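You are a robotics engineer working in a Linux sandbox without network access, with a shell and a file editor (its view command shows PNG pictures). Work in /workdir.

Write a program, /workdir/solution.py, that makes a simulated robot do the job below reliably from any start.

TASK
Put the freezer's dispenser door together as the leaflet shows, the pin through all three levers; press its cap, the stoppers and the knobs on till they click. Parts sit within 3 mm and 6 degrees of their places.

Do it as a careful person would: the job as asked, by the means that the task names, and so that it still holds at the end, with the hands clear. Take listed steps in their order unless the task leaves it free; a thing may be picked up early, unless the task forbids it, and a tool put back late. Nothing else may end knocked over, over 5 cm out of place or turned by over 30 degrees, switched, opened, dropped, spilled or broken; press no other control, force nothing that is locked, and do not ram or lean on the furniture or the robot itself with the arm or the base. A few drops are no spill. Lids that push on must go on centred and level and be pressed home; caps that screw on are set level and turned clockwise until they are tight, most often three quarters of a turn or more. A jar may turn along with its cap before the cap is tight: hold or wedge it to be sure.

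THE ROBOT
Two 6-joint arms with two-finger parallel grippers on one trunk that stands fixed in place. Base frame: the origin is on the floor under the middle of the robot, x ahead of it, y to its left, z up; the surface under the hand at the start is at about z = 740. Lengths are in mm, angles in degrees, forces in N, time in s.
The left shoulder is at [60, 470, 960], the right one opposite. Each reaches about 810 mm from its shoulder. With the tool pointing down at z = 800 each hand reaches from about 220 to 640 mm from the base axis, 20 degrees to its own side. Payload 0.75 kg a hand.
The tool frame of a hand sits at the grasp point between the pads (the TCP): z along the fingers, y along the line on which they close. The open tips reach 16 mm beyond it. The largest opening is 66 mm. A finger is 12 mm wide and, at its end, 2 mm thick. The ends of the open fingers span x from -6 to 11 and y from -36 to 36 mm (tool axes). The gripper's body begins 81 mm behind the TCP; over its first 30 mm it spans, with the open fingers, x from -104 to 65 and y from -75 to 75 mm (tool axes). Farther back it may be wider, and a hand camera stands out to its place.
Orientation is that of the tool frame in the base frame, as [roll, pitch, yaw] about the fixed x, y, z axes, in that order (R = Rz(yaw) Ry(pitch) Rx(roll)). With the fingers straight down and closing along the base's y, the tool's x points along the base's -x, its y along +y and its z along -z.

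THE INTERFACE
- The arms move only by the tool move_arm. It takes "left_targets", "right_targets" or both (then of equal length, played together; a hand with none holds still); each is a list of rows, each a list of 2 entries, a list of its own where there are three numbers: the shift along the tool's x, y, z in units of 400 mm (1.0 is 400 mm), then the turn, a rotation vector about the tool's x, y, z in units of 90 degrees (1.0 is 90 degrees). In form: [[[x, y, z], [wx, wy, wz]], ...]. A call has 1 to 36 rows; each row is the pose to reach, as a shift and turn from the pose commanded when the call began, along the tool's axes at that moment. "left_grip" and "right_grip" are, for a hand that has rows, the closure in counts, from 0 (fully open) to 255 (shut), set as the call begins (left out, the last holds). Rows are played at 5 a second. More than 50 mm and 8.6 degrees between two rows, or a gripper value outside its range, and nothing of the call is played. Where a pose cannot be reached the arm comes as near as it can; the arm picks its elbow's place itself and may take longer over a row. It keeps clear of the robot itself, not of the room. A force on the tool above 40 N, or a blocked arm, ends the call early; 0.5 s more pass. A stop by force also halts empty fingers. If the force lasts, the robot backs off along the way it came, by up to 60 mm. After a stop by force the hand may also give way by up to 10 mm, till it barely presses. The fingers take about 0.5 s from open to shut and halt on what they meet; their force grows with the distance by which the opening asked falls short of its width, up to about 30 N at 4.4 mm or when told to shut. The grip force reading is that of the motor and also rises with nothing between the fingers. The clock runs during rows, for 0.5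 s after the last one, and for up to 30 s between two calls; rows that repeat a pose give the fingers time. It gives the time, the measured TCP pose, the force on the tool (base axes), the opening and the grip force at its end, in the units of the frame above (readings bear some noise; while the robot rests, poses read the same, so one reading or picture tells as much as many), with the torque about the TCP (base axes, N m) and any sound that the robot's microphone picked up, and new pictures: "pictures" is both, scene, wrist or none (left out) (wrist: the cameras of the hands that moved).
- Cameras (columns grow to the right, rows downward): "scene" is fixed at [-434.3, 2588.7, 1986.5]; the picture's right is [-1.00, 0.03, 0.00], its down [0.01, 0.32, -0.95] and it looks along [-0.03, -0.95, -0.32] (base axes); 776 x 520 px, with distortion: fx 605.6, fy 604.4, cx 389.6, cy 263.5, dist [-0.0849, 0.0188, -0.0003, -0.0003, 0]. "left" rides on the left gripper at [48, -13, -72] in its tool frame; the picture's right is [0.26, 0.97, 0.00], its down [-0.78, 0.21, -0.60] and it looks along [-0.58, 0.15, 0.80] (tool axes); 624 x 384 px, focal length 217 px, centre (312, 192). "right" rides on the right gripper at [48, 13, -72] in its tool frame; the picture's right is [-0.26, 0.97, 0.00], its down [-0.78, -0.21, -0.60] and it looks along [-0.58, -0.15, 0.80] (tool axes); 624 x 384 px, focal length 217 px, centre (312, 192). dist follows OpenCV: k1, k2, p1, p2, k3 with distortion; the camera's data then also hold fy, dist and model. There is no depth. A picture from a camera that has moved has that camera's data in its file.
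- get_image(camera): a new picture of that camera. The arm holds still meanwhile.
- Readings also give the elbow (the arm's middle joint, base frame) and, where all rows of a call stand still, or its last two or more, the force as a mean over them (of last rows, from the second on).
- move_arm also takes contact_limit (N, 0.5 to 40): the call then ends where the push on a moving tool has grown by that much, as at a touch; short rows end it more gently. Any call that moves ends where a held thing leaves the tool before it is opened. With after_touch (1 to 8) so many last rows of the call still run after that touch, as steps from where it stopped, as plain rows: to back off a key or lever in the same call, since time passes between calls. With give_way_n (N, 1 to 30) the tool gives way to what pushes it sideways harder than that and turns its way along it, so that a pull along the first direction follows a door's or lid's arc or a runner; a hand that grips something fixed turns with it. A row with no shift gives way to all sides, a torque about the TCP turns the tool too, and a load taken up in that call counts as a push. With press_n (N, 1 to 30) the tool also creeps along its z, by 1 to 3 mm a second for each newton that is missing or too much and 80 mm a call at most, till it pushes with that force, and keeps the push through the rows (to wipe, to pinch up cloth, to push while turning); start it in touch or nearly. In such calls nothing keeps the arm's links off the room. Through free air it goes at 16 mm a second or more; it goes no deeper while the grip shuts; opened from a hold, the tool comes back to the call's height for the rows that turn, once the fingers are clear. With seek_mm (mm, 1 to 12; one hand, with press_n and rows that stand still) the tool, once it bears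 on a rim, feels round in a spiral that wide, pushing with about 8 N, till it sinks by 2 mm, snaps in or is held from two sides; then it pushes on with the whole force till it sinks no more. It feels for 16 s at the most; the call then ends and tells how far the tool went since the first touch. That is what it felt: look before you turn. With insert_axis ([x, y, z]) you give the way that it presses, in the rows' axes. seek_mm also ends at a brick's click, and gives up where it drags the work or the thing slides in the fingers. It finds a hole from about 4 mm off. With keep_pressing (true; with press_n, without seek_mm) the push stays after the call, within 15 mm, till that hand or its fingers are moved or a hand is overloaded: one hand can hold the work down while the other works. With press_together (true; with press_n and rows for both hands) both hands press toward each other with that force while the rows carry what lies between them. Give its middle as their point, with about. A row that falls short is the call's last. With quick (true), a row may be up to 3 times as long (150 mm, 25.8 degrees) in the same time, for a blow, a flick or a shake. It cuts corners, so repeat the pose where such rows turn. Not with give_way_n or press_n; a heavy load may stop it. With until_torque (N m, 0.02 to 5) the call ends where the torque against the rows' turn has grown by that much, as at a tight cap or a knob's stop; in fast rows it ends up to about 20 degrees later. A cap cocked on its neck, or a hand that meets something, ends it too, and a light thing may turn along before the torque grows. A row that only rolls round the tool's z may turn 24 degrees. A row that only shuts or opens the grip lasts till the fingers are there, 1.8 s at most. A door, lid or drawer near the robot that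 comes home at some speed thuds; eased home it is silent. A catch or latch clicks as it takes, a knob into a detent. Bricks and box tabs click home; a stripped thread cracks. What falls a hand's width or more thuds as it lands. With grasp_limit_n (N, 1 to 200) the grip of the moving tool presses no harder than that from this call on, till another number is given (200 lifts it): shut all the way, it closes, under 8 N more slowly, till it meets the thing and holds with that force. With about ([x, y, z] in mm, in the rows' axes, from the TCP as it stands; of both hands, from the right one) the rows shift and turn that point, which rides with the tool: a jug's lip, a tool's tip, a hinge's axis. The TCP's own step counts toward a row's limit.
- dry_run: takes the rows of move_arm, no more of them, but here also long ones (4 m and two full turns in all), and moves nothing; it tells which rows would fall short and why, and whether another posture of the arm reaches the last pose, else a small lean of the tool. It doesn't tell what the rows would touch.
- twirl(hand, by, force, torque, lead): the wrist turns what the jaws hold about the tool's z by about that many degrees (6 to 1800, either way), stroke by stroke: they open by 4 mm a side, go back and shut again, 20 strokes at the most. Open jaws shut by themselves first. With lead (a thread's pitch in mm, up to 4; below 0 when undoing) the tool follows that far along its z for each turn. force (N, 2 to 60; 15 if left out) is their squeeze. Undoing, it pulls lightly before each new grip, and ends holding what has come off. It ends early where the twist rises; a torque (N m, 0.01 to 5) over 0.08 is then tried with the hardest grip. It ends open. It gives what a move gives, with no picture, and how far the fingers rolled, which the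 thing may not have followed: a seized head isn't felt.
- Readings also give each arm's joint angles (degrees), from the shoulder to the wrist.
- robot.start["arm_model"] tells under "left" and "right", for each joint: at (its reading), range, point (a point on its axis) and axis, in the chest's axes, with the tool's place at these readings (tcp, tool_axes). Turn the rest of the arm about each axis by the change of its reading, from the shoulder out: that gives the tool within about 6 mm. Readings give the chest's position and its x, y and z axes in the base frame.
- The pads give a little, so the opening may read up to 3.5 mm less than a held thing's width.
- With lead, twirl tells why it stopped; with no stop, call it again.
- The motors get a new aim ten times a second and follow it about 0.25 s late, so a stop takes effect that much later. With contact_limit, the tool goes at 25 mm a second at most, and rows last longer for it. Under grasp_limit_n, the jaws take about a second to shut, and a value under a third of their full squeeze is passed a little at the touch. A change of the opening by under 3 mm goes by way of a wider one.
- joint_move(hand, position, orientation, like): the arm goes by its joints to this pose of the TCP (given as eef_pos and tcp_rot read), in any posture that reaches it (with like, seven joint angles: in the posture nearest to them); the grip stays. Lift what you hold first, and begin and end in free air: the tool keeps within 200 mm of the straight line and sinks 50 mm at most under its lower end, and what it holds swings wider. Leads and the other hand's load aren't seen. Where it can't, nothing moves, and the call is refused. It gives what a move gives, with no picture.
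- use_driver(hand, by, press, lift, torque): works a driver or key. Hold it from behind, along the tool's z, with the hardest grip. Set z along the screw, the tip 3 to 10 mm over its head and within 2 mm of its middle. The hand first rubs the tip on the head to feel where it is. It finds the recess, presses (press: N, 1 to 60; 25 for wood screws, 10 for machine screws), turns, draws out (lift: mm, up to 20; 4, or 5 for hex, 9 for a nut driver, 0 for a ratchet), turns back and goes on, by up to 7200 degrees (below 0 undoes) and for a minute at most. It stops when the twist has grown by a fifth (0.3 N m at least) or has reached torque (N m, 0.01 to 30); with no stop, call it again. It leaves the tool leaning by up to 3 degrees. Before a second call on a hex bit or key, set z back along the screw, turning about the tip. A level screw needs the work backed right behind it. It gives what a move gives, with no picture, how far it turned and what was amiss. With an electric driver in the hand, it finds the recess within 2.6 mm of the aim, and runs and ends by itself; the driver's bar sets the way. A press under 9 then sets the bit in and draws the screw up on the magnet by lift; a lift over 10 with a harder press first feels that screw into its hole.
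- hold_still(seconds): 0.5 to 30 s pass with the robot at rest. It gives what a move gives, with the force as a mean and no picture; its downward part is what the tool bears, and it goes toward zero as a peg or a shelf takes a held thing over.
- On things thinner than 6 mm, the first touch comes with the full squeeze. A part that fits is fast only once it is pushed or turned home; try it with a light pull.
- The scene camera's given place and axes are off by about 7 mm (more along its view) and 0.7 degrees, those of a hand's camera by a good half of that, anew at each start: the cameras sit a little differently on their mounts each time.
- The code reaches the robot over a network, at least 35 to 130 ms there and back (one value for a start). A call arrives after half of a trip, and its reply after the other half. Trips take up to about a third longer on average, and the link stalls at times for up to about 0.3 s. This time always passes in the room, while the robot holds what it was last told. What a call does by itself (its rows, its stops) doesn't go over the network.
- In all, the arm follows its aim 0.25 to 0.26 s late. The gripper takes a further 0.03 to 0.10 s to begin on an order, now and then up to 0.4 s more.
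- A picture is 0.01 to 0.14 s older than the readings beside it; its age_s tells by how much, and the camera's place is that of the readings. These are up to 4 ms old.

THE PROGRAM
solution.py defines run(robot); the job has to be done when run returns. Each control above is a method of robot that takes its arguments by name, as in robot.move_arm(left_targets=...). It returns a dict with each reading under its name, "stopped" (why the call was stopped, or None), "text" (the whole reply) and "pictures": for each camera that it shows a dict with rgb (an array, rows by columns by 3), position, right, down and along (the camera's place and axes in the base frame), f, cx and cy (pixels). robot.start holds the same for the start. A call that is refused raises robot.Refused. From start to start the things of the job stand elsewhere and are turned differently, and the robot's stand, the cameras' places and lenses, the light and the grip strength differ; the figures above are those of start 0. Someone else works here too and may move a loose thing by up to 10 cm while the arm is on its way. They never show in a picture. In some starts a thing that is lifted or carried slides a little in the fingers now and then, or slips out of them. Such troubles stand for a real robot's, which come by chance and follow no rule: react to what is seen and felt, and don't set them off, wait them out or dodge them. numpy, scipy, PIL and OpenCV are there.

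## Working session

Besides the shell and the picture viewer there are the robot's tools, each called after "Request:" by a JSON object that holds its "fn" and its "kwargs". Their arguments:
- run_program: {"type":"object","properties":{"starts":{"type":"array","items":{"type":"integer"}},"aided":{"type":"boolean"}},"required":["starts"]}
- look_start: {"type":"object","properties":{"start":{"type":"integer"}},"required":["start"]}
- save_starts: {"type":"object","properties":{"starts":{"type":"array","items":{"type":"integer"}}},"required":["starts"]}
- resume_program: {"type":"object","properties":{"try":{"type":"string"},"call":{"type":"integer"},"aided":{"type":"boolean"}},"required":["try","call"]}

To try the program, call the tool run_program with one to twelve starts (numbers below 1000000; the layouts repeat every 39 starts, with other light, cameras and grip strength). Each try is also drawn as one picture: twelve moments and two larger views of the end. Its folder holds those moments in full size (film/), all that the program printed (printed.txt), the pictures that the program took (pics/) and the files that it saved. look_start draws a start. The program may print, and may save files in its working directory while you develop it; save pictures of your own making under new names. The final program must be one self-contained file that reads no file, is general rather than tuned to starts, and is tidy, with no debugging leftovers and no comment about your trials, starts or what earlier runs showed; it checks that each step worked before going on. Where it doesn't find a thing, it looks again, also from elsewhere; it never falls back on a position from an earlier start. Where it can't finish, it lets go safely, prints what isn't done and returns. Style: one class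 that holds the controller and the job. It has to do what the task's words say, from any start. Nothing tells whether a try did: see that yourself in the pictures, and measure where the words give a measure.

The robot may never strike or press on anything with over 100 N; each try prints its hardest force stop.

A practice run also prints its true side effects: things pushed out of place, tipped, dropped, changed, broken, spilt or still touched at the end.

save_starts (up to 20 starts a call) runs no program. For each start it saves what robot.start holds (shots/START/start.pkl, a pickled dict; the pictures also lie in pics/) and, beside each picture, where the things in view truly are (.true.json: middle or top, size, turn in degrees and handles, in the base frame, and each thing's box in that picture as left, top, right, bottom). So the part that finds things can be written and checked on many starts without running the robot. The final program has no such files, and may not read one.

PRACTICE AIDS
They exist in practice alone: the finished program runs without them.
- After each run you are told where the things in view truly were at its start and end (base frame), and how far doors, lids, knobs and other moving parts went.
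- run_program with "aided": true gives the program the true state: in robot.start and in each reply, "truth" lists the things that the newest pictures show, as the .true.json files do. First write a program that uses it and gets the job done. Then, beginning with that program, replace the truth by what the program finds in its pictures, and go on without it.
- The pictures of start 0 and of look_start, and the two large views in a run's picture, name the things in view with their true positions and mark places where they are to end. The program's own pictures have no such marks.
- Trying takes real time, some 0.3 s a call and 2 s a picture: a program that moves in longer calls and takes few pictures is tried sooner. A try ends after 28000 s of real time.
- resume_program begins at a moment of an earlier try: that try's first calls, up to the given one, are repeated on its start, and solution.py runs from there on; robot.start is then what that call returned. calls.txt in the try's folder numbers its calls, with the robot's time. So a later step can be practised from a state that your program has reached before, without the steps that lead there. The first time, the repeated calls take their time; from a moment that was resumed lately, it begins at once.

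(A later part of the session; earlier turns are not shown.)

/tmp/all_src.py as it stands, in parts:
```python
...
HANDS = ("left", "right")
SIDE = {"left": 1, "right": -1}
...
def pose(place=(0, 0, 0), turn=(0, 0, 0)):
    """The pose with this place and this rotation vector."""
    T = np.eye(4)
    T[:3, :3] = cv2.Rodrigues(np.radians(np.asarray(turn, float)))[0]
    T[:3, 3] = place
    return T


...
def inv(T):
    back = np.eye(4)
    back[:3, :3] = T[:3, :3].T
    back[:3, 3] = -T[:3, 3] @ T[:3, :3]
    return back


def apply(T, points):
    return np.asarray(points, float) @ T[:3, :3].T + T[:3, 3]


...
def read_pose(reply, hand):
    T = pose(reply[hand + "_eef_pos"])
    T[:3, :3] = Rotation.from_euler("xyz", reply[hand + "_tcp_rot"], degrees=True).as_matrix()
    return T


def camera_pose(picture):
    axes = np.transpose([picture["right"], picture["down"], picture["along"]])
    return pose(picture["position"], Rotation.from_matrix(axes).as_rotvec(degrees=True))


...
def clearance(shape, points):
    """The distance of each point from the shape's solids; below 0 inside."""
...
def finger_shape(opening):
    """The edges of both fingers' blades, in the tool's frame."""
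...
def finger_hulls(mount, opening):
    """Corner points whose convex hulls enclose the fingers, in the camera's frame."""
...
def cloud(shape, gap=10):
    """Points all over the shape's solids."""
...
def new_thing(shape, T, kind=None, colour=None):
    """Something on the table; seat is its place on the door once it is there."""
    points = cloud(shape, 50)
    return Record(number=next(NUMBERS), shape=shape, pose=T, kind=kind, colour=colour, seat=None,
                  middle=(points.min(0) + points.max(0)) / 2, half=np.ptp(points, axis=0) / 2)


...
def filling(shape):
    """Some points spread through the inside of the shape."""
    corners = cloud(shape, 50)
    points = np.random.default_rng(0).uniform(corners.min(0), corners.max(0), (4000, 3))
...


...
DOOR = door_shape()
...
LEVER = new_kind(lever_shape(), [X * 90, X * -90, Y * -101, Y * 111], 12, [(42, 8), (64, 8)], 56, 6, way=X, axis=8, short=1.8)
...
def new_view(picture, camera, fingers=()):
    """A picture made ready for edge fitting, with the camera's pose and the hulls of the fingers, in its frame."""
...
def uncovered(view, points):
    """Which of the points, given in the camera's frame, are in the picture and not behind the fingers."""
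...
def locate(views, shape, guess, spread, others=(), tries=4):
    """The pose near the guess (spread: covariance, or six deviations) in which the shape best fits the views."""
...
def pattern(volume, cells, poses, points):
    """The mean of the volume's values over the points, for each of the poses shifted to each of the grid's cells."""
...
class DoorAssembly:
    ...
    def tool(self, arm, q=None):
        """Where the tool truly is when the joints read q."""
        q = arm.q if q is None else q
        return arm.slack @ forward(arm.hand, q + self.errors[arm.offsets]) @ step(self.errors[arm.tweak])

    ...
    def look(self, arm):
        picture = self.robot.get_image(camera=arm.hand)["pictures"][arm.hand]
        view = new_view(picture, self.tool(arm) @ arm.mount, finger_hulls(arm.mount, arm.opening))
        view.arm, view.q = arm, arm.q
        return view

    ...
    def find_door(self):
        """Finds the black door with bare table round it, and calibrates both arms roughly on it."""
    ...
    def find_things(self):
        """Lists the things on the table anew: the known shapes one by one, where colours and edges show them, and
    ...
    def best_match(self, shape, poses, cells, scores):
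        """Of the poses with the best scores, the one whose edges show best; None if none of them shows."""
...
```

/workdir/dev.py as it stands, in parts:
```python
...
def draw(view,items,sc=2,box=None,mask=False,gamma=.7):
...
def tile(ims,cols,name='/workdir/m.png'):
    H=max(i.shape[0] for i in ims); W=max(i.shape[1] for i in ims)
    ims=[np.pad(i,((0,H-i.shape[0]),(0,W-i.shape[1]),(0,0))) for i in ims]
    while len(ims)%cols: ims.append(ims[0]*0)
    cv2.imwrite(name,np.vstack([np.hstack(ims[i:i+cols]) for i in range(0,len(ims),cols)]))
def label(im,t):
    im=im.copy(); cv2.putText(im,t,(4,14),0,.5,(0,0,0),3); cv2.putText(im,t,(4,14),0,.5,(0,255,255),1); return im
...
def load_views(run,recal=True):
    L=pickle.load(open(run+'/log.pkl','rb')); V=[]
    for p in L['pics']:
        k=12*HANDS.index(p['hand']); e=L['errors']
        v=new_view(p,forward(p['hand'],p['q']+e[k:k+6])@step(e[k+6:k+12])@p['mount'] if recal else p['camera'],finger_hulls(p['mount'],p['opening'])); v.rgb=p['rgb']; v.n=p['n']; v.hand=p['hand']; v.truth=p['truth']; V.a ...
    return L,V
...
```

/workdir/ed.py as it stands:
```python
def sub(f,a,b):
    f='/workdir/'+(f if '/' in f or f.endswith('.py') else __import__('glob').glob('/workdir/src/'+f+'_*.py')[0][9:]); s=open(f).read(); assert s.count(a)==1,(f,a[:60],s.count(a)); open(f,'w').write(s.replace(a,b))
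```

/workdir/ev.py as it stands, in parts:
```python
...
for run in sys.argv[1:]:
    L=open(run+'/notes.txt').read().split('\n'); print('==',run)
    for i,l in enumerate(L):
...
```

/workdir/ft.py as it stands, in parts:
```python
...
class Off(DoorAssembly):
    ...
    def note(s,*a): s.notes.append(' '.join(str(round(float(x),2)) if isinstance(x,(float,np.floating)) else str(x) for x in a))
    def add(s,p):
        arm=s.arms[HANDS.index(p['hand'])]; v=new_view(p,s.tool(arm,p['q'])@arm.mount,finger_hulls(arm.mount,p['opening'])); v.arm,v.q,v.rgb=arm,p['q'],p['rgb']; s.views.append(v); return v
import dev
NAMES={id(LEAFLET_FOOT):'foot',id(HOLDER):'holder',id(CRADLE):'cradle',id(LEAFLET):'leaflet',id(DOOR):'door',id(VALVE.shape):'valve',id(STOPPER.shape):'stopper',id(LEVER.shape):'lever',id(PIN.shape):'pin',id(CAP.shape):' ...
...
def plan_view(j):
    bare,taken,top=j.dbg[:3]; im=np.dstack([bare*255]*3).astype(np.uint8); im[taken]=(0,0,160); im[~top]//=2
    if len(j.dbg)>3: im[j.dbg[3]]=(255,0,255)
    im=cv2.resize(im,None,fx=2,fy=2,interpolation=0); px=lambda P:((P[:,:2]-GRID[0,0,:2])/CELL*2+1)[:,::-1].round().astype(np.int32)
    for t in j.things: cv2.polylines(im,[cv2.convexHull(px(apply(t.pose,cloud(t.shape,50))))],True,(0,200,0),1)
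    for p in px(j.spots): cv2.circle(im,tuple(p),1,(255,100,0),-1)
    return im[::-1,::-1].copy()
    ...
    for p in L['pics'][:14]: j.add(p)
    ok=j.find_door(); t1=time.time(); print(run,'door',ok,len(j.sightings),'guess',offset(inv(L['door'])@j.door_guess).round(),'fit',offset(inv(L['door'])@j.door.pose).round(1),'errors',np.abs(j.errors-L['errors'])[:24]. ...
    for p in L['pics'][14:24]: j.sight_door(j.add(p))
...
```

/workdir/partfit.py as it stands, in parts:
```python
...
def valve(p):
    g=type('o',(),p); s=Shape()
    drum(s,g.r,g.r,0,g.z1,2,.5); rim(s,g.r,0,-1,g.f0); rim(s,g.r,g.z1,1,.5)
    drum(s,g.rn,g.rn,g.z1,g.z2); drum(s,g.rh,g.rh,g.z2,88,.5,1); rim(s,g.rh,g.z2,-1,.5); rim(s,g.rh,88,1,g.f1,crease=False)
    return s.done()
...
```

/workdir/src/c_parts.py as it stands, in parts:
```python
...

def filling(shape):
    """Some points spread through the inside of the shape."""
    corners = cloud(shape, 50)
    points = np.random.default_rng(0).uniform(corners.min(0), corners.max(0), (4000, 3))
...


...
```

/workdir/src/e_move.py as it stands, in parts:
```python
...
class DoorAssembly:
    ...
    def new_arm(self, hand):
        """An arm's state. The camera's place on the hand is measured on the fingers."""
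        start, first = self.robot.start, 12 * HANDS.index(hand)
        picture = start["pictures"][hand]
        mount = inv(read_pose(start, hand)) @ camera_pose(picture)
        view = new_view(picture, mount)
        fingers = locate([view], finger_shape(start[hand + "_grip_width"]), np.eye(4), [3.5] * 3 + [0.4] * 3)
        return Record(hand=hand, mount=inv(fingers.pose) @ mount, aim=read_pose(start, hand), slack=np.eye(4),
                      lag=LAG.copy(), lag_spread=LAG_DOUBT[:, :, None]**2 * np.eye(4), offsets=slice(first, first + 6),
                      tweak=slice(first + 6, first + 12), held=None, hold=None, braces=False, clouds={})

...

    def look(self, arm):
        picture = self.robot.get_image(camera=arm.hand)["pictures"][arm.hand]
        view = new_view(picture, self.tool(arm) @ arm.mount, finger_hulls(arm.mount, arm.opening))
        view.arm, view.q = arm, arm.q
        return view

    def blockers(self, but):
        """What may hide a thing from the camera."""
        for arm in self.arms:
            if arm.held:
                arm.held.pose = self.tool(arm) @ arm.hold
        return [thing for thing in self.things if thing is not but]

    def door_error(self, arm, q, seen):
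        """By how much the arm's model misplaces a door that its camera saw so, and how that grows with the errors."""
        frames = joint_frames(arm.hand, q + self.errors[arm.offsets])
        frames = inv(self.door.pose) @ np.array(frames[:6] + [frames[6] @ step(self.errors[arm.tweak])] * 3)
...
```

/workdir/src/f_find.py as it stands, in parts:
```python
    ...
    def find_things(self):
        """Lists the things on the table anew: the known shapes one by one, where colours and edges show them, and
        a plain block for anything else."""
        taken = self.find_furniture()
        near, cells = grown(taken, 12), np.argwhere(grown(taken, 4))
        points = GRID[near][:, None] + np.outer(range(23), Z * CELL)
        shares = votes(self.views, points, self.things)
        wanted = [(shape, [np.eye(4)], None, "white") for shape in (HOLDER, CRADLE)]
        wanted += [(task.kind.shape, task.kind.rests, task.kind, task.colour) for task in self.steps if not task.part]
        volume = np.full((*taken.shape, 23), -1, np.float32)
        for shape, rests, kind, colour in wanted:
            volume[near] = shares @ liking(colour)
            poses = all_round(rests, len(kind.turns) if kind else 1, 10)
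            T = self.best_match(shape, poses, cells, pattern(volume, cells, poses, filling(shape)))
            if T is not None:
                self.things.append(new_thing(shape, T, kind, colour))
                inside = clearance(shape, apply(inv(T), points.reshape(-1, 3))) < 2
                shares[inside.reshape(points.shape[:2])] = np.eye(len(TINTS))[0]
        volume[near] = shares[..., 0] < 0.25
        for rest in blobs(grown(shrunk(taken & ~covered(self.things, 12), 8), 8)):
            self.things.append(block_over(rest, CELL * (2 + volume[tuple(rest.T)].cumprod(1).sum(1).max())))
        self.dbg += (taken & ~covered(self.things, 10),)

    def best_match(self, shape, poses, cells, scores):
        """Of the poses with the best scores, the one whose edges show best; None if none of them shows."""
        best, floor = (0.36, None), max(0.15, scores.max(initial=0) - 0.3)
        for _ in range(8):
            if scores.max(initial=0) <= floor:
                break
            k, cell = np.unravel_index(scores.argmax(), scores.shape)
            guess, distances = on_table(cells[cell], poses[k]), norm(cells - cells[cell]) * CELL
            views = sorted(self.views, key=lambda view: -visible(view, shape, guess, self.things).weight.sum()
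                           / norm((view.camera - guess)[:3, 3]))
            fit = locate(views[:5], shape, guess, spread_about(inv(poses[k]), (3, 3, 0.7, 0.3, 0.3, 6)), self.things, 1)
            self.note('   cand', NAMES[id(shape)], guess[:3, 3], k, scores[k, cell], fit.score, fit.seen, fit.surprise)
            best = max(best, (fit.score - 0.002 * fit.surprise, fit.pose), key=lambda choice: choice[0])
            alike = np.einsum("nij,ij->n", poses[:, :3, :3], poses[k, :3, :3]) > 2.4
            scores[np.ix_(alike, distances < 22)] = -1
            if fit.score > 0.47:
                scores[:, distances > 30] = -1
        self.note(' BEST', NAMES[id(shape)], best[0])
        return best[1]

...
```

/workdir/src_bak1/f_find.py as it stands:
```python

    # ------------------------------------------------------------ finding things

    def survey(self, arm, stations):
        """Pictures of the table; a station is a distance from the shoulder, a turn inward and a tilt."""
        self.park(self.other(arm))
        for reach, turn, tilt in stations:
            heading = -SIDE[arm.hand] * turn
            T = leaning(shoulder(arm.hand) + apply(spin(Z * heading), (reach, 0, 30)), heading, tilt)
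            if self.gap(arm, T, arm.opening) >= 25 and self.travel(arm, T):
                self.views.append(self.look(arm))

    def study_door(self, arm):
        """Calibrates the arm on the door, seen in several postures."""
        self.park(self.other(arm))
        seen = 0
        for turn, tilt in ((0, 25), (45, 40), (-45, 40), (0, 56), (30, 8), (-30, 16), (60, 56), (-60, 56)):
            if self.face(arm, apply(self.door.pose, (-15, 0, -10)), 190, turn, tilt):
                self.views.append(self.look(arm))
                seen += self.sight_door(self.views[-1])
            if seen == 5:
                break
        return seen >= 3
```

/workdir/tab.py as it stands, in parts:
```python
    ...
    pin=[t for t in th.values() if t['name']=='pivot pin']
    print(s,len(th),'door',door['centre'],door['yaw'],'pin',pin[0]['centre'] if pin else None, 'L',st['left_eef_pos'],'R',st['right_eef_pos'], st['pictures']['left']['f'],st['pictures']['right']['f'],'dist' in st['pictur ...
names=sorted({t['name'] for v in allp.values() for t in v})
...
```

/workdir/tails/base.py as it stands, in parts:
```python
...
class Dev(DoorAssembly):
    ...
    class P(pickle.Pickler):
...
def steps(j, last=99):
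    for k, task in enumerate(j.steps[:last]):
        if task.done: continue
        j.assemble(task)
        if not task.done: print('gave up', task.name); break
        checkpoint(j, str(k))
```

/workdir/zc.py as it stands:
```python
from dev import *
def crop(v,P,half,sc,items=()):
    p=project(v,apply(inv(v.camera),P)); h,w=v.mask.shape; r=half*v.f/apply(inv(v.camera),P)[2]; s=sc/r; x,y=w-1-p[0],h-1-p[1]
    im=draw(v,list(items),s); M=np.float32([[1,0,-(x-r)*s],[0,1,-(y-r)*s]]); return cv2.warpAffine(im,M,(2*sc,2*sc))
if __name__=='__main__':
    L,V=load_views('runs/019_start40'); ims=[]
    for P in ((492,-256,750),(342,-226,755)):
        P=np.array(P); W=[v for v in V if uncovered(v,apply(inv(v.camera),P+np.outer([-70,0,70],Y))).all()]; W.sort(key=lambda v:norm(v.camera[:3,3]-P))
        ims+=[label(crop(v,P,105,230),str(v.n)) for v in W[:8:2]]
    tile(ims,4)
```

```bash
cd /workdir && python - <<'EOF'
from ed import sub
sub('e','''        """An arm's state. The camera's place on the hand is measured on the fingers."""
        start, first = self.robot.start, 12 * HANDS.index(hand)
        picture = start["pictures"][hand]
        mount = inv(read_pose(start, hand)) @ camera_pose(picture)
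        view = new_view(picture, mount)
        fingers = locate([view], finger_shape(start[hand + "_grip_width"]), np.eye(4), [3.5] * 3 + [0.4] * 3)
        return Record(hand=hand, mount=inv(fingers.pose) @ mount, aim=read_pose(start, hand), slack=np.eye(4),
''','''        """An arm's state; mount is the camera's pose on the hand and hold that of the held part."""
        start, first = self.robot.start, 12 * HANDS.index(hand)
        mount = inv(read_pose(start, hand)) @ camera_pose(start["pictures"][hand])
        return Record(hand=hand, mount=mount, aim=read_pose(start, hand), slack=np.eye(4),
''')
sub('e','''    def look(self, arm):
        picture = self.robot.get_image(camera=arm.hand)["pictures"][arm.hand]
        view = new_view(picture, self.tool(arm) @ arm.mount, finger_hulls(arm.mount, arm.opening))
        view.arm, view.q = arm, arm.q
        return view
''','''    def look(self, arm):
        return self.view_of(arm, self.robot.get_image(camera=arm.hand)["pictures"][arm.hand], arm.q, arm.opening)

    def view_of(self, arm, picture, q, opening):
        view = new_view(picture, self.tool(arm, q) @ arm.mount, finger_hulls(arm.mount, opening))
        view.arm, view.picture, view.q, view.opening = arm, picture, q, opening
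        return view

    def fit_mount(self, arm):
        """Measures the camera's place on the hand by the open fingers, seen before several backgrounds."""
        views = [new_view(view.picture, arm.mount) for view in self.views if view.arm is arm][:4]
        fit = locate(views, finger_shape(arm.opening), np.eye(4), [3.5] * 3 + [0.4] * 3, tries=16)
        arm.mount, arm.clouds = inv(fit.pose) @ arm.mount, {}
        self.views = [self.view_of(view.arm, view.picture, view.q, view.opening) for view in self.views]
        self.note('mount', fit.score, arm.mount[:3, 3])
''')
sub('c','''def filling(shape):
    """Some points spread through the inside of the shape."""
    corners = cloud(shape, 50)
    points = np.random.default_rng(0).uniform(corners.min(0), corners.max(0), (4000, 3))
    return points[clearance(shape, points) < -1.2][:60]
''','''def layer(shape, inner, outer):
    """Some points spread between two distances from the shape's surface; below 0 is inside."""
    corners = cloud(shape, 50)
    points = np.random.default_rng(0).uniform(corners.min(0) - outer, corners.max(0) + outer, (6000, 3))
    distances = clearance(shape, points)
    return points[(distances > inner) & (distances < outer)][:70]
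''')
sub('f','''            T = self.best_match(shape, poses, cells, pattern(volume, cells, poses, filling(shape)))
''','''            inside, around = (pattern(volume, cells, poses, layer(shape, *span)) for span in ((-99, -1.2), (5, 9)))
            T = self.best_match(shape, poses, cells, inside - around.clip(0 if colour in ("white", "steel") else -0, None) * 1)
''')
sub('f','volume = np.full((*taken.shape, 23), -1, np.float32)','volume = np.zeros((*taken.shape, 23), np.float32)')
sub('f',"inside - around.clip(0 if colour in (\"white\", \"steel\") else -0, None) * 1","inside - around / 2")
sub('f',"max(0.15, scores.max(initial=0) - 0.3)","max(0.25, scores.max(initial=0) - 0.3)")
sub('ft.py',"v=new_view(p,s.tool(arm,p['q'])@arm.mount,finger_hulls(arm.mount,p['opening'])); v.arm,v.q,v.rgb=arm,p['q'],p['rgb'];","v=s.view_of(arm,p,p['q'],p['opening']); arm.opening=p['opening'];")
sub('ft.py',"    ok=j.find_door();","    for arm in j.arms: arm.mount=pose(np.array([48,-13*SIDE[arm.hand],-72])-arm.mount[:3,3])@arm.mount; j.fit_mount(arm)\n    print(*j.notes); j.notes=[]; ok=j.find_door();")
EOF
export OMP_NUM_THREADS=1; OUT=m0.png python ft.py 016_start0 019_start40 019_start42 019_start43 > p0.txt 2>&1 & OUT=m1.png python ft.py 019_start52 019_start62 019_start66 019_start72 019_start75 > p1.txt 2>&1; wait; cat p0.txt p1.txt
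```

```text
mount 0.72 [ 49.3 -14.6 -69.8] mount 0.75 [ 45.4   9.5 -71.1]
016_start0 door True 10 guess [ 5. -3. -0.  0.  0. -0.] fit [ 0.  -0.5 -0.   0.   0.   0.1] errors 0.6
   va3 le3 va3 le3 va3 le2 pi4 kn4 kn3 kn4 st2 st4 ca2 ho3 cr4 le5 EXTRA block [ 770. -588.] [288.  92. 330.] | 11 4 25 s
     ho0.6 cr0.49 va0.57 va0.54 va0.53 st0.59 st0.55 le0.52 le0.43 le0.59 pi0.53 ca0.66 kn0.56 kn0.57 kn0.65 leaflet 1.69
mount 0.74 [ 50.  -10.8 -73.8] mount 0.72 [ 42.2  15.  -71.5]
019_start40 door True 9 guess [ 9. -9.  0.  0. -0. -0.] fit [ 0.1  0.1  0.1  0.   0.  -0. ] errors 0.4
   va2 le4 va3 le3 va3 le3 pi4 kn3 kn3 kn3 st2 ca3 st3 ho3 cr4 le4 EXTRA block [ 762. -580.] [108. 288. 330.] | 11 4 26 s
     ho0.61 cr0.49 va0.52 va0.57 va0.55 st0.53 st0.52 le0.54 le0.54 le0.49 pi0.47 ca0.63 kn0.63 kn0.57 kn0.58 leaflet 1.76
mount 0.74 [ 42.  -12.5 -67.3] mount 0.69 [ 55.1  16.1 -78.7]
019_start42 door True 10 guess [ 7.  3.  0.  0.  0. -0.] fit [-0.4  0.8 -0.   0.   0.  -0. ] errors 0.9
   va5 le4 va5 le4 va5 le4 pi3 kn4 kn4 kn4 st4 ca4 st4 ho4 cr4 le5 EXTRA block [ 784. -678.] [104. 236. 330.] EXTRA block [ 684. -476.] [22. 18. 36.] | 10 4 25 s
     ho0.59 cr0.44 va0.49 va0.47 va0.52 st0.56 st0.55 le0.53 le0.52 le0.53 pi0.5 ca0.61 kn0.49 kn0.58 kn0.61 leaflet 1.75
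mount 0.74 [ 47.8 -11.9 -69.1] mount 0.7 [ 45.2  10.3 -65. ]
019_start43 door True 7 guess [19. -5.  0.  0. -0.  5.] fit [1.7 1.  0.  0.  0.  0.3] errors 0.7
   va5 le5 va5 le6 va4 le5 pi4 kn4 kn4 st4 ca5 kn4 st3 ho4 cr5 BAD le8 EXTRA block [ 762. -678.] [288. 104. 330.] EXTRA block [ 712. -572.] [28. 28. 36.] | 9 3 25 s
     ho0.59 cr0.43 va0.49 va0.6 va0.52 st0.58 st0.56 le0.48 le0.56 le0.49 pi0.54 ca0.69 kn0.55 kn0.57 kn0.66 leaflet 1.8
mount 0.74 [ 41.9 -12.4 -72.1] mount 0.72 [ 44.6  13.3 -69.7]
019_start52 door True 8 guess [-2.  2. -0.  0.  0.  5.] fit [-0.9  0.4 -0.4 -0.   0.1  0.2] errors 0.6
   va3 le3 va4 le3 va3 le3 pi3 kn3 kn3 kn2 st3 st3 ca3 ho2 cr3 le0 EXTRA block [ 718. -632.] [100. 296. 330.] | 11 3 27 s
     ho0.61 cr0.51 va0.56 va0.58 va0.59 st0.51 st0.6 le0.52 le0.43 le0.59 pi0.56 ca0.68 kn0.64 kn0.6 kn0.65 leaflet 1.71
mount 0.74 [ 44.2  -8.8 -67.9] mount 0.68 [ 47.   14.1 -69.5]
019_start62 door True 8 guess [-4. -2.  0. -0.  0.  0.] fit [ 0.2  0.8  0.  -0.   0.   0.2] errors 0.5
   va5 le4 va3 le4 va3 le4 pi2 kn3 kn2 st1 st3 ca3 kn3 ho3 cr1 le5 EXTRA block [ 764. -686.] [104. 292. 330.] | 10 4 29 s
     ho0.58 cr0.48 va0.56 va0.58 va0.55 st0.6 st0.53 le0.47 le0.52 le0.53 pi0.52 ca0.66 kn0.6 kn0.57 kn0.64 leaflet 1.73
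mount 0.73 [ 46.6 -15.  -72.7] mount 0.66 [ 56.   13.6 -70.7]
019_start66 door True 9 guess [ 5. -9.  0. -0.  0.  4.] fit [ 0.4 -1.   0.  -0.  -0.  -0.4] errors 0.4
   va7 le2 va4 le5 va7 le6 pi5 kn6 kn7 kn4 st7 st6 ca4 ho7 cr7 BAD le10 EXTRA block [ 772. -672.] [108. 292. 330.] | 10 3 26 s
     ho0.58 cr0.52 va0.58 va0.59 va0.53 st0.58 st0.57 le0.6 le0.57 le0.45 pi0.57 ca0.65 kn0.64 kn0.6 kn0.66 leaflet 1.78
mount 0.75 [ 52.2 -13.3 -68.4] mount 0.7 [ 50.7  14.  -72.2]
019_start72 door True 8 guess [ 1.  4.  0. -0.  0.  0.] fit [ 0.7  0.6 -0.  -0.   0.  -0.1] errors 0.6
   va1 le2 va2 le2 va4 le3 pi2 kn3 kn3 kn3 st3 st2 ca2 ho3 cr3 BAD le10 EXTRA block [ 760. -680.] [108. 284. 330.] | 9 4 27 s
     ho0.56 cr0.47 va0.53 va0.57 va0.48 st0.5 st0.53 le0.53 le0.49 le0.56 pi0.47 ca0.56 kn0.54 kn0.58 kn0.61 leaflet 1.74
mount 0.74 [ 52.8 -14.3 -80.4] mount 0.69 [ 47.7  13.6 -69.5]
019_start75 door True 9 guess [-1. 12.  0.  0. -0. -5.] fit [-0.4  1.6  0.1  0.  -0.  -0. ] errors 4.4
   va1 le1 va1 BAD le172/137 va1 le2 pi2 kn1 kn1 kn1 st2 st2 ca1 ho2 cr2 le1 EXTRA block [ 716. -628.] [108. 284. 330.] EXTRA lever [ 303. -251.] [52. 22. 90.] EXTRA block [375. 357.] [ 37.  54. 100.] EXTRA block [ 216. -428.] [22. 18. 20.] | 9 3 27 s
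     ho0.62 cr0.48 va0.57 va0.58 va0.59 st0.56 st0.58 le0.53 le0.38 le0.53 pi0.46 ca0.63 kn0.62 kn0.58 kn0.65 leaflet 1.8
```

```bash
cd /workdir && python - <<'EOF'
from ed import sub
sub('f','''for task in self.steps if not task.part]
''','''for task in self.steps if not task.part]
        wanted.sort(key=lambda entry: entry[2] is LEVER)
''')
EOF
export OMP_NUM_THREADS=1; DBG=1 python ft.py 019_start75 | grep -v -e knob -e cap -e stopper -e valve -e holder -e cradle -e pin; cat > t.py <<'EOF'
from zc import *
L,V=load_views('runs/019_start75'); P=np.array((375,357,775.)); V=V[:24]
W=[v for v in V if uncovered(v,apply(inv(v.camera),P[None])).all()]
tile([label(crop(v,P,70,150),str(v.n)) for v in W[:10]],5)
EOF
python t.py
```

```text
mount 0.74 [ 52.8 -14.3 -80.4] mount 0.69 [ 47.7  13.6 -69.5]
019_start75 door True 9 guess [-1. 12.  0.  0. -0. -5.] fit [-0.4  1.6  0.1  0.  -0.  -0. ] errors 4.4
   va1 le1 va1 le1 va1 le2 pi2 kn1 kn1 kn1 st2 st2 ca1 ho2 cr2 le1 EXTRA block [ 716. -628.] [108. 284. 330.] EXTRA block [ 216. -428.] [22. 18. 20.] | 10 3 25 s
     ho0.62 cr0.48 va0.57 va0.58 va0.59 st0.56 st0.58 pi0.54 ca0.63 kn0.62 kn0.58 kn0.65 le0.53 le0.53 le0.55 leaflet 1.8
leaflet 1.8
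   cand lever [494.8 251.2 739.6] 2 0.74 0.33 735.29 3.08
   cand lever [553.3 121.  739.6] 32 0.73 0.54 919.89 7.13
   cand lever [556.  122.  739.6] 27 0.72 0.41 908.94 35.37
   cand lever [558.7 121.  739.6] 22 0.72 0.3 860.15 4.03
   cand lever [549.3 111.  739.6] 4 0.7 0.31 810.26 3.77
   cand lever [547.9 132.2 753.7] 119 0.68 0.15 880.4 1.11
   cand lever [558.4 110.2 739.6] 10 0.65 0.31 937.84 18.04
   cand lever [543.4 133.7 750.6] 38 0.65 0.14 888.63 7.61
 BEST lever 0.53
   cand lever [494.8 251.2 739.6] 2 0.74 0.33 735.29 3.08
   cand lever [501.3 261.  739.6] 32 0.71 0.54 749.82 5.24
   cand lever [504.  262.  739.6] 27 0.66 0.32 845.39 1.81
   cand lever [505.6 250.2 739.6] 8 0.65 0.32 797.2 4.73
   cand lever [513.2 260.8 739.6] 20 0.65 0.28 871.62 5.3
   cand lever [509.  245.3 739.6] 13 0.63 0.33 887.98 3.19
   cand lever [495.9 272.2 753.7] 119 0.6 0.21 691.05 10.47
   cand lever [494.4 270.1 750.6] 37 0.56 0.21 669.56 5.28
 BEST lever 0.53
   cand lever [ 286.4 -245.9  750.6] 37 0.7 0.19 632.75 0.43
   cand lever [374.4 346.2 739.6] 10 0.69 0.56 740.68 3.92
   cand lever [371.  345.3 739.6] 5 0.67 0.26 642.89 0.69
   cand lever [379.  356.1 739.6] 24 0.62 0.22 728.99 0.35
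   cand lever [384.1 345.  739.6] 15 0.61 0.39 752.95 35.96
   cand lever [382.  334.8 750.6] 54 0.58 0.13 835.36 1.08
   cand lever [377.  356.1 739.6] 30 0.58 0.33 712.71 9.77
   cand lever [374.5 329.9 750.6] 75 0.57 0.19 744.29 12.2
 BEST lever 0.55
```

```bash
cd /workdir && python - <<'EOF'
from ed import sub
sub('f','''        best, floor = (0.36, None), max(0.25, scores.max(initial=0) - 0.3)
        for _ in range(8):''','''        best, floor = (0.39, None), max(0.25, scores.max(initial=0) - 0.35)
        for _ in range(16):''')
sub('f','''            if fit.score > 0.47:
                scores[:, distances > 30] = -1''','''            if fit.score - 0.002 * fit.surprise > 0.48:
                scores[:, distances > (-1 if guess[2, 2] > 0.9 else 30)] = -1''')
EOF
cat > t.py <<'EOF'
from ft import *
L=pickle.load(open('runs/019_start62/log.pkl','rb')); j=Off(L); j.errors=L['errors']; j.door=new_thing(DOOR,L['door']); j.things=[j.door]
for p in L['pics'][-14:]: j.add(p)
seen={(t['name'],tuple(t['centre'])):t for p in L['pics'][-14:] for t in p['truth']}
for t in seen.values(): print(t['name'],t['centre'],t['yaw'],t['tilt'])
j.steps[0].part=1;j.steps[1].part=1
j.find_things(); print('\n'.join(n for n in j.notes if 'valve' in n or 'BEST' in n))
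for t in j.things: print(NAMES.get(id(t.shape)),t.colour,apply(t.pose,t.middle),t.pose[:3,2])
cv2.imwrite('m.png',plan_view(j))
EOF
OMP_NUM_THREADS=1 python t.py; grep -h -B1 -A1 "left the tool" runs/019_*/texts.txt | cut -c1-220; grep -h "slipped" runs/019_*/printed.txt
```

```text
draw valve [470.0, -45.0, 828.0] -145.0 0
draw lever [348.0, 86.0, 785.0] 147.0 0
twist valve [470.0, -100.0, 828.0] 34.0 0
draw lever [343.0, 207.0, 785.0] -1.0 0
draw valve [604.0, 268.0, 753.0] 135.0 90
draw lever [513.0, 157.0, 785.0] 18.0 0
pivot pin [345.0, -326.0, 762.0] 0.0 90
lever knob [614.0, -29.0, 761.0] 27.0 0
lever knob [415.0, -363.0, 761.0] 156.0 0
prime stopper [326.0, -159.0, 764.0] -96.0 0
pin cap [484.0, 88.0, 752.0] -133.0 0
dispenser door [469.0, -100.0, 809.0] -90.0 0
prime stopper [423.0, -490.0, 764.0] -72.0 0
lever knob [587.0, -192.0, 761.0] -105.0 0
leaflet [774.0, -163.0, 873.0] -83.0 0
ring binder [770.0, -680.0, 899.0] -90.0 0
 BEST holder 0.6
 BEST cradle 0.5
   cand valve [636.3 297.7 752.6] 24 0.89 0.64 333.76 1.74
   cand valve [579.7 230.3 752.6] 6 0.83 0.44 347.71 2.1
   cand valve [602.  245.9 752.6] 7 0.67 0.37 357.85 8.39
   cand valve [621.7 272.3 752.6] 23 0.66 0.39 326.22 25.22
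 BEST valve 0.63
 BEST stopper 0.57
 BEST stopper 0.57
 BEST pin 0.51
 BEST cap 0.63
 BEST knob 0.59
 BEST knob 0.59
 BEST knob 0.63
 BEST lever 0.49
 BEST lever 0.52
 BEST lever 0.52
door None [ 469.3 -101.6  804.5] [-0. -0.  1.]
leaflet None [ 760.2 -174.2  865.5] [0.5 0.1 0.9]
foot None [ 776.8 -172.1  741. ] [0. 0. 1.]
None None [ 760. -686.  905.] [0. 0. 1.]
holder white [ 495.  -362.2  752.2] [-0. -0.  1.]
cradle white [ 345.5 -337.4  753.6] [0. 0. 1.]
valve white [608.2 264.9 753.2] [-0.7 -0.7 -0. ]
stopper red [ 327.2 -159.9  764.4] [-0. -0.  1.]
stopper red [ 422.7 -492.5  763.8] [0. 0. 1.]
pin steel [ 345.9 -327.4  762.1] [-0. -1. -0.]
cap green [486.8  85.4 751.7] [-0. -0.  1.]
knob cream [ 588.1 -196.   760.9] [ 0. -0.  1.]
knob pink [616.3 -32.4 760.9] [ 0. -0.  1.]
knob brown [ 414.7 -364.5  760.4] [-0.  0.  1.]
lever steel [345.9 203.5 784.9] [ 0. -0.  1.]
lever steel [352.1  85.9 784.3] [0. 0. 1.]
lever steel [517.3 152.5 784.1] [ 0. -0.  1.]
[339] TEXT left joints allow a turn about the tool's z of: [120.0, -220.0]
[339] TEXT stopped in row 1 (left hand): the held thing left the tool; the commanded pose is now the measured one
[340] TEXT left joints allow a turn about the tool's z of: [120.0, -220.0]
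--
[159] TEXT left joints allow a turn about the tool's z of: [170.0, -170.0]
[159] TEXT stopped in row 1 (left hand): the held thing left the tool; the commanded pose is now the measured one
[160] TEXT right joints allow a turn about the tool's z of: [160.0, -180.0]
--
[128] TEXT left joints allow a turn about the tool's z of: [170.0, -170.0]
[128] TEXT stopped in row 7 (left hand): the held thing left the tool; the commanded pose is now the measured one
[129] TEXT left joints allow a turn about the tool's z of: [170.0, -170.0]
--
[170] TEXT left joints allow a turn about the tool's z of: [170.0, -170.0]
[170] TEXT stopped in row 1 (left hand): the held thing left the tool; the commanded pose is now the measured one
[171] TEXT right joints allow a turn about the tool's z of: [160.0, -180.0]
--
[101] TEXT left joints allow a turn about the tool's z of: [170.0, -180.0]
[101] TEXT stopped in row 1 (left hand): the held thing left the tool; the commanded pose is now the measured one
[102] TEXT right joints allow a turn about the tool's z of: [160.0, -180.0]
left valve: the part slipped out of the fingers
middle lever: the part slipped out of the fingers
right valve: the part slipped out of the fingers
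right valve: the part slipped out of the fingers
right valve: the part slipped out of the fingers
middle valve: the part slipped out of the fingers
```

```bash
cd /workdir
cat > t.py <<'EOF'
from dev import *
for run,n in (('52',339),('62',159),('43',128),('66',170),('72',101)):
  for r in glob.glob('runs/019_start*'):
    try: T=open(r+'/texts.txt').read()
    except: continue
    if '[%d] TEXT stopped in row'%n in T and 'left the tool' in T.split('[%d] TEXT stopped in row'%n)[1][:80]:
        L=pickle.load(open(r+'/log.pkl','rb')); print(r,n); print('\n'.join('   '+l[:150] for l in open(r+'/notes.txt').read().split('\n') if l and n-9<=int(l[1:l.index(']')])<=n+1))
        for k,name,d in L['log']:
            if n-3<=k<=n and name!='get_image': print('   ',k,d['time'],d['left_eef_pos'],d['left_tcp_rot'],d['left_grip_width'],d['left_finger_force'],d['left_ft_force'])
        print('    ',[l for l in T.split('\n') if l.startswith(('[%d]'%n,'[%d]'%(n-1))) and 'allow' not in l])
EOF
OMP_NUM_THREADS=1 python t.py
```

```text
runs/019_start52 339
   [330] push 4 43.85 [-10.8, 9.5, -1.4] [-43.9  -1.1   1.1]
   [331] push 4 41.44 [-8.8, 8.8, -1.6] [-41.4  -0.   -1.4]
   [332] push 4 38.93 [-10.5, 8.7, -2.6] [-38.9  -0.4  -0.5]
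   [333] push 4 36.03 [-10.5, 8.6, -1.3] [-36.   -0.9   0.3]
   [334] push 4 33.32 [-9.0, 6.4, -1.2] [-33.3  -0.9   1.1]
   [335] push 4 30.01 [-9.5, 9.4, -1.3] [-30.   -1.1   1.3]
   [336] push 4 24.9 [-9.0, 7.9, -1.2] [-24.9  -0.5   1.2]
   [337] push 2.0 25.02 [-9.0, 9.0, -2.5] [-25.   -1.9   0.1]
   [338] push 6.0 8.42 [4.5, -8.8, 0.9] [-8.4  6.6  0.4]
   [339] RECOVER
    336 644.5 [371.1, -46.3, 898.2] [-179.0, 20.4, 84.0] 9.3 28.4 [-9.0, 7.9, -1.2]
    337 646.0 [371.0, -47.7, 897.2] [-178.7, 20.4, 83.8] 9.2 28.9 [-9.0, 9.0, -2.5]
    338 647.6 [387.5, -39.1, 897.4] [-179.7, 20.3, 84.7] 8.2 25.5 [4.5, -8.8, 0.9]
    339 648.5 [398.2, -32.9, 900.4] [179.7, 20.4, 85.4] 0.0 21.2 [-2.8, 3.1, -0.5]
     ['[339] TEXT stopped in row 1 (left hand): the held thing left the tool; the commanded pose is now the measured one']
runs/019_start62 159
   [152] fit white 0.62 122.27 0.16 [-0.2 -0.5 -0.1  0.1  0.1 -0. ]
   [158] RECOVER
    156 312.3 [642.1, 291.2, 827.9] [178.6, 18.2, 160.0] 35.7 0.1 [-2.8, 1.2, -1.4]
    157 314.5 [643.5, 290.6, 829.2] [178.3, 18.6, 159.7] 22.4 22.0 [4.5, -0.6, -0.1]
    158 316.6 [628.6, 298.2, 880.6] [178.4, 18.9, 160.1] 0.0 17.3 [9.4, -3.2, -1.7]
    159 317.6 [628.2, 298.7, 880.6] [178.3, 18.7, 160.0] 0.0 17.5 [-2.2, 1.1, 0.3]
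     ['[159] TEXT stopped in row 1 (left hand): the held thing left the tool; the commanded pose is now the measured one']
runs/019_start66 128
   [120] door left True [-0.2  0.2  0.1 -0.  -0.1  0. ] 0.9
   [120] fit blue 0.49 51.48 1.48 [ 0.2 -0.1 -0.5  0.9  1.   0. ]
   [120] RESULT middle valve [ 0.2 -0.1 -0.5  0.9  1.   0. ] False
   [120] PLAN white left 9.0 [496. 391.] tilt 10.0 head -16.0
   [123] fit white 0.58 105.91 3.71 [-4.3  5.3 -1.1  0.1  0.   0. ]
   [128] RECOVER
    125 275.5 [499.1, 390.3, 832.6] [-179.0, 11.9, 169.2] 35.6 0.1 [1.2, 0.4, 2.0]
    126 276.9 [499.2, 390.3, 830.1] [-178.8, 11.6, 169.1] 35.6 0.0 [-6.6, 0.7, 0.7]
    127 278.1 [500.5, 390.3, 830.5] [-178.9, 12.0, 169.1] 23.1 20.9 [-1.0, 0.2, -0.2]
    128 281.2 [496.4, 391.1, 888.4] [-178.7, 13.0, 169.0] 0.0 16.9 [2.7, -0.4, 0.3]
     ['[128] TEXT stopped in row 7 (left hand): the held thing left the tool; the commanded pose is now the measured one']
runs/019_start66 170
   [163] fit white 0.6 102.03 3.26 [-4.2  5.  -0.9 -0.  -0.  -0. ]
   [169] RECOVER
    167 348.4 [500.5, 389.5, 831.6] [-178.6, 11.7, 169.0] 36.3 0.0 [0.7, 0.0, 2.5]
    168 349.6 [500.3, 389.5, 831.4] [-178.7, 11.6, 169.0] 22.6 20.4 [-2.0, 0.0, 3.0]
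    169 351.9 [493.7, 391.0, 886.7] [-178.7, 12.3, 168.7] 0.1 16.7 [0.3, 0.2, -2.8]
    170 352.9 [494.7, 391.2, 887.0] [-178.8, 12.5, 168.7] 0.1 16.5 [2.0, -1.4, 0.0]
     ['[170] TEXT stopped in row 1 (left hand): the held thing left the tool; the commanded pose is now the measured one']
runs/019_start75 101
   [93] fit blue 0.58 119.12 6.33 [ 3.8 -1.5 -2.7  0.  -0.2 -0. ]
   [100] RECOVER
    98 172.3 [387.2, 279.5, 824.9] [179.0, 19.4, 146.5] 36.7 0.0 [1.3, 1.1, 0.7]
    99 173.4 [387.2, 279.4, 824.8] [179.1, 19.5, 146.6] 22.7 23.0 [1.1, 1.1, 2.7]
    100 175.5 [374.7, 288.0, 877.2] [179.0, 20.0, 146.6] 0.0 18.2 [3.9, -2.3, -0.9]
    101 176.5 [375.0, 287.9, 877.4] [178.9, 20.1, 146.6] 0.0 17.9 [0.0, -1.2, 1.0]
     ['[101] TEXT stopped in row 1 (left hand): the held thing left the tool; the commanded pose is now the measured one']
```

```bash
cd /workdir && awk -F'[][]' '$2>=312 && $2<=339' runs/019_start52/notes.txt | cut -c1-130; cat > fv.py <<'EOF'
# fv.py RUN FROM TO [scale cols]: pictures with their fits
from dev import *
L=pickle.load(open(glob.glob('runs/*'+sys.argv[1])[0]+'/log.pkl','rb')); a,b=map(int,sys.argv[2:4]); sc=float(sys.argv[4]) if len(sys.argv)>4 else 1.4; ims=[]
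for p in L['pics']:
    if a<=p['n']<=b:
        v=new_view(p,p['camera'],finger_hulls(p['mount'],p['opening'])); v.rgb=p['rgb']
        ims.append(label(draw(v,[(sh,v.camera@T) for sh,T in p.get('fits',[])],sc,(112,40,512,384)),'%d %s'%(p['n'],p['hand'])))
tile(ims,int(sys.argv[5]) if len(sys.argv)>5 else 3)
EOF
OMP_NUM_THREADS=1 python fv.py 019_start52 312 339 1.5
```

```text
[314] door left True [ 0.2  0.1 -0.2  0.1 -0.1  0. ] 0.56
[314] door right True [ 0.   0.2  0.1 -0.1 -0.   0.1] 0.92
[314] fit steel 0.24 399.62 29.82 [  0.1  -6.2 -23.6  -2.5  -0.8  -2.5]
[317] door left True [ 0.3 -0.1 -0.1  0.1 -0.   0. ] 0.43
[317] door right True [-0.1  0.3 -0.1 -0.1 -0.   0.2] 1.38
[317] fit steel 0.24 407.63 37.74 [  1.5  -1.1 -27.5   4.2  -2.1   0.7]
[320] door left True [ 0.2 -0.1 -0.3  0.1 -0.   0. ] 0.34
[320] door right True [-0.1  0.2 -0.1 -0.1 -0.   0.1] 0.89
[320] fit steel 0.26 400.9 34.69 [ -0.7  -6.6 -24.   -4.5   0.1  -9.3]
[320] lined [-4.1  0.4  0.2]
[321] push 0 7.38 [-5.0, 9.0, -2.1] [-7.4 -0.4  0.1]
[322] push 0 6.59 [-6.1, 7.5, -1.7] [-6.6 -1.6 -0.7]
[323] push 4 2.67 [0.7, -7.2, -1.3] [-2.7 -1.1  1.3]
[324] push 4 1.98 [-8.7, 6.1, -1.2] [-2.  -2.5  0.4]
[326] push 0 50.61 [-8.4, 7.5, -2.0] [-50.6  -6.3  -0.5]
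[327] push 4 49.09 [1.8, -10.3, -1.6] [-49.1  -1.3  -0.7]
[328] push 4 47.78 [-9.4, 8.1, -1.4] [-47.8  -1.2   0. ]
[329] push 4 45.66 [-9.8, 8.3, -2.3] [-45.7  -1.1   0.4]
[330] push 4 43.85 [-10.8, 9.5, -1.4] [-43.9  -1.1   1.1]
[331] push 4 41.44 [-8.8, 8.8, -1.6] [-41.4  -0.   -1.4]
[332] push 4 38.93 [-10.5, 8.7, -2.6] [-38.9  -0.4  -0.5]
[333] push 4 36.03 [-10.5, 8.6, -1.3] [-36.   -0.9   0.3]
[334] push 4 33.32 [-9.0, 6.4, -1.2] [-33.3  -0.9   1.1]
[335] push 4 30.01 [-9.5, 9.4, -1.3] [-30.   -1.1   1.3]
[336] push 4 24.9 [-9.0, 7.9, -1.2] [-24.9  -0.5   1.2]
[337] push 2.0 25.02 [-9.0, 9.0, -2.5] [-25.   -1.9   0.1]
[338] push 6.0 8.42 [4.5, -8.8, 0.9] [-8.4  6.6  0.4]
[339] RECOVER
```

View /workdir/m.png

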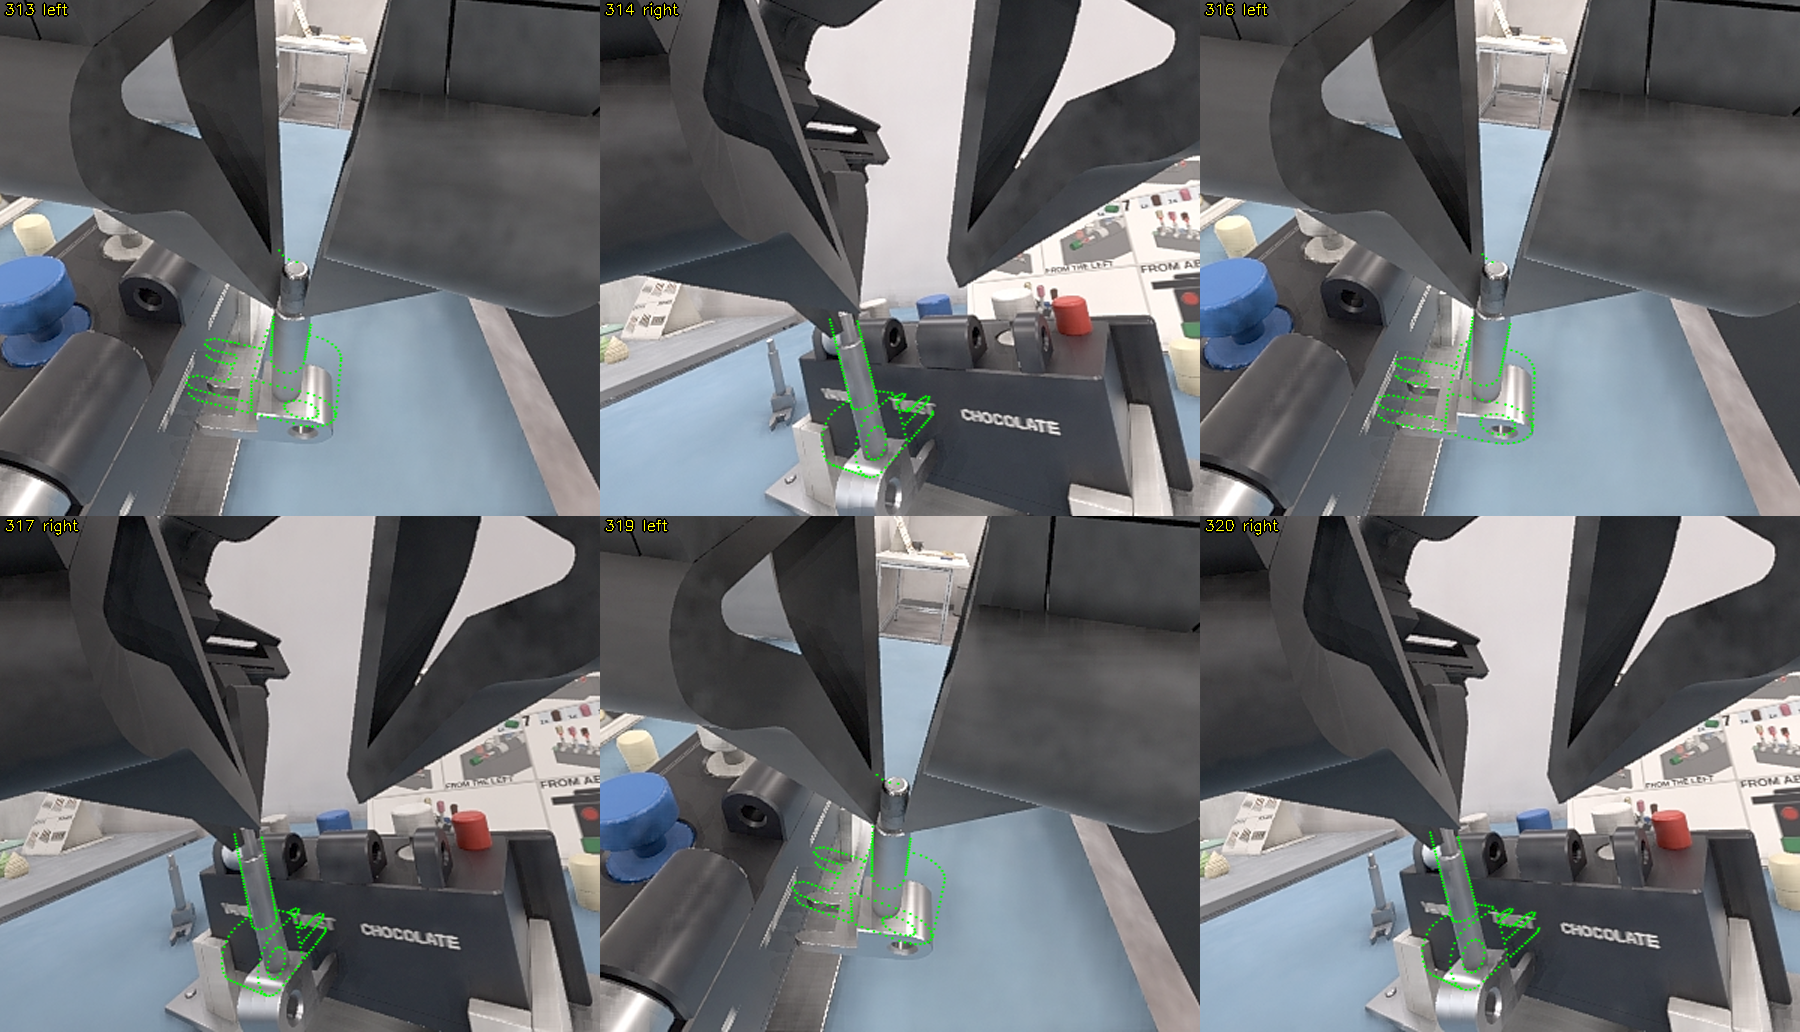

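```bash
cd /workdir && awk -F'[][]' '$2>=270 && $2<=312' runs/019_start52/notes.txt | grep -v door | cut -c1-130; OMP_NUM_THREADS=1 python fv.py 019_start52 278 312 1.1 4; python - <<'EOF'
import pickle
L=pickle.load(open('/workdir/runs/019_start52/log.pkl','rb'))
print([(k,d['left_grip_width']) for k,n,d in L['log'] if 280<=k<=322 and n!='get_image'])
EOF
grep -h "fit " runs/019_*/notes.txt runs/018*/notes.txt | awk '$4<0.36' | wc -l;  grep -h "fit " runs/019_*/notes.txt | wc -l
```

```text
[276] fit steel 0.42 233.59 61.36 [  0.6  -2.7 -37.1  -1.4  -0.8   1.9]
[278] fit steel 0.23 213.77 30.71 [  0.5   0.6 -23.    0.4  -0.5   5.4]
[286] fit steel 0.22 214.74 33.78 [  1.3   0.3 -24.2   0.2  -1.1   4.3]
[288] fit steel 0.24 211.85 26.34 [  0.4   0.3 -23.2  -0.1  -0.4   0.4]
[290] fit steel 0.24 215.59 33.12 [  0.4  -0.8 -26.   -0.5  -0.4   0.7]
[294] fit steel 0.24 212.84 28.25 [  0.4   0.1 -24.1   0.2  -0.5   0.3]
[297] lined [-4.3 -0.2 -0.6]
[298] push 0 7.72 [-5.0, 7.5, -1.8] [-7.7  1.4  0.3]
[299] push 0 6.93 [-6.8, 8.5, -1.9] [-6.9 -0.7  0.6]
[300] push 4 4.13 [-5.2, -0.1, 0.1] [-4.1 -0.7  1.5]
[301] push 4 3.81 [-10.3, 9.1, -1.9] [-3.8 -0.3  1.6]
[307] fit steel 0.2 401.25 22.97 [  0.   -5.4 -18.2  -3.   -0.7  -9. ]
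[311] fit steel 0.13 328.14 2.65 [-1.1 -0.4  1.3 -2.7  1.2  2.5]
[(280, 7.1), (281, 7.1), (282, 7.1), (283, 7.1), (284, 7.1), (285, 7.1), (287, 7.1), (289, 7.1), (291, 7.1), (292, 7.1), (293, 7.1), (295, 7.1), (296, 7.1), (297, 7.1), (298, 7.1), (299, 7.1), (300, 7.4), (301, 7.4), (302, 7.4), (303, 7.4), (304, 7.4), (305, 7.4), (308, 7.4), (309, 7.4), (312, 7.4), (315, 7.4), (318, 7.4), (321, 7.4), (322, 7.4)]
18
497
```

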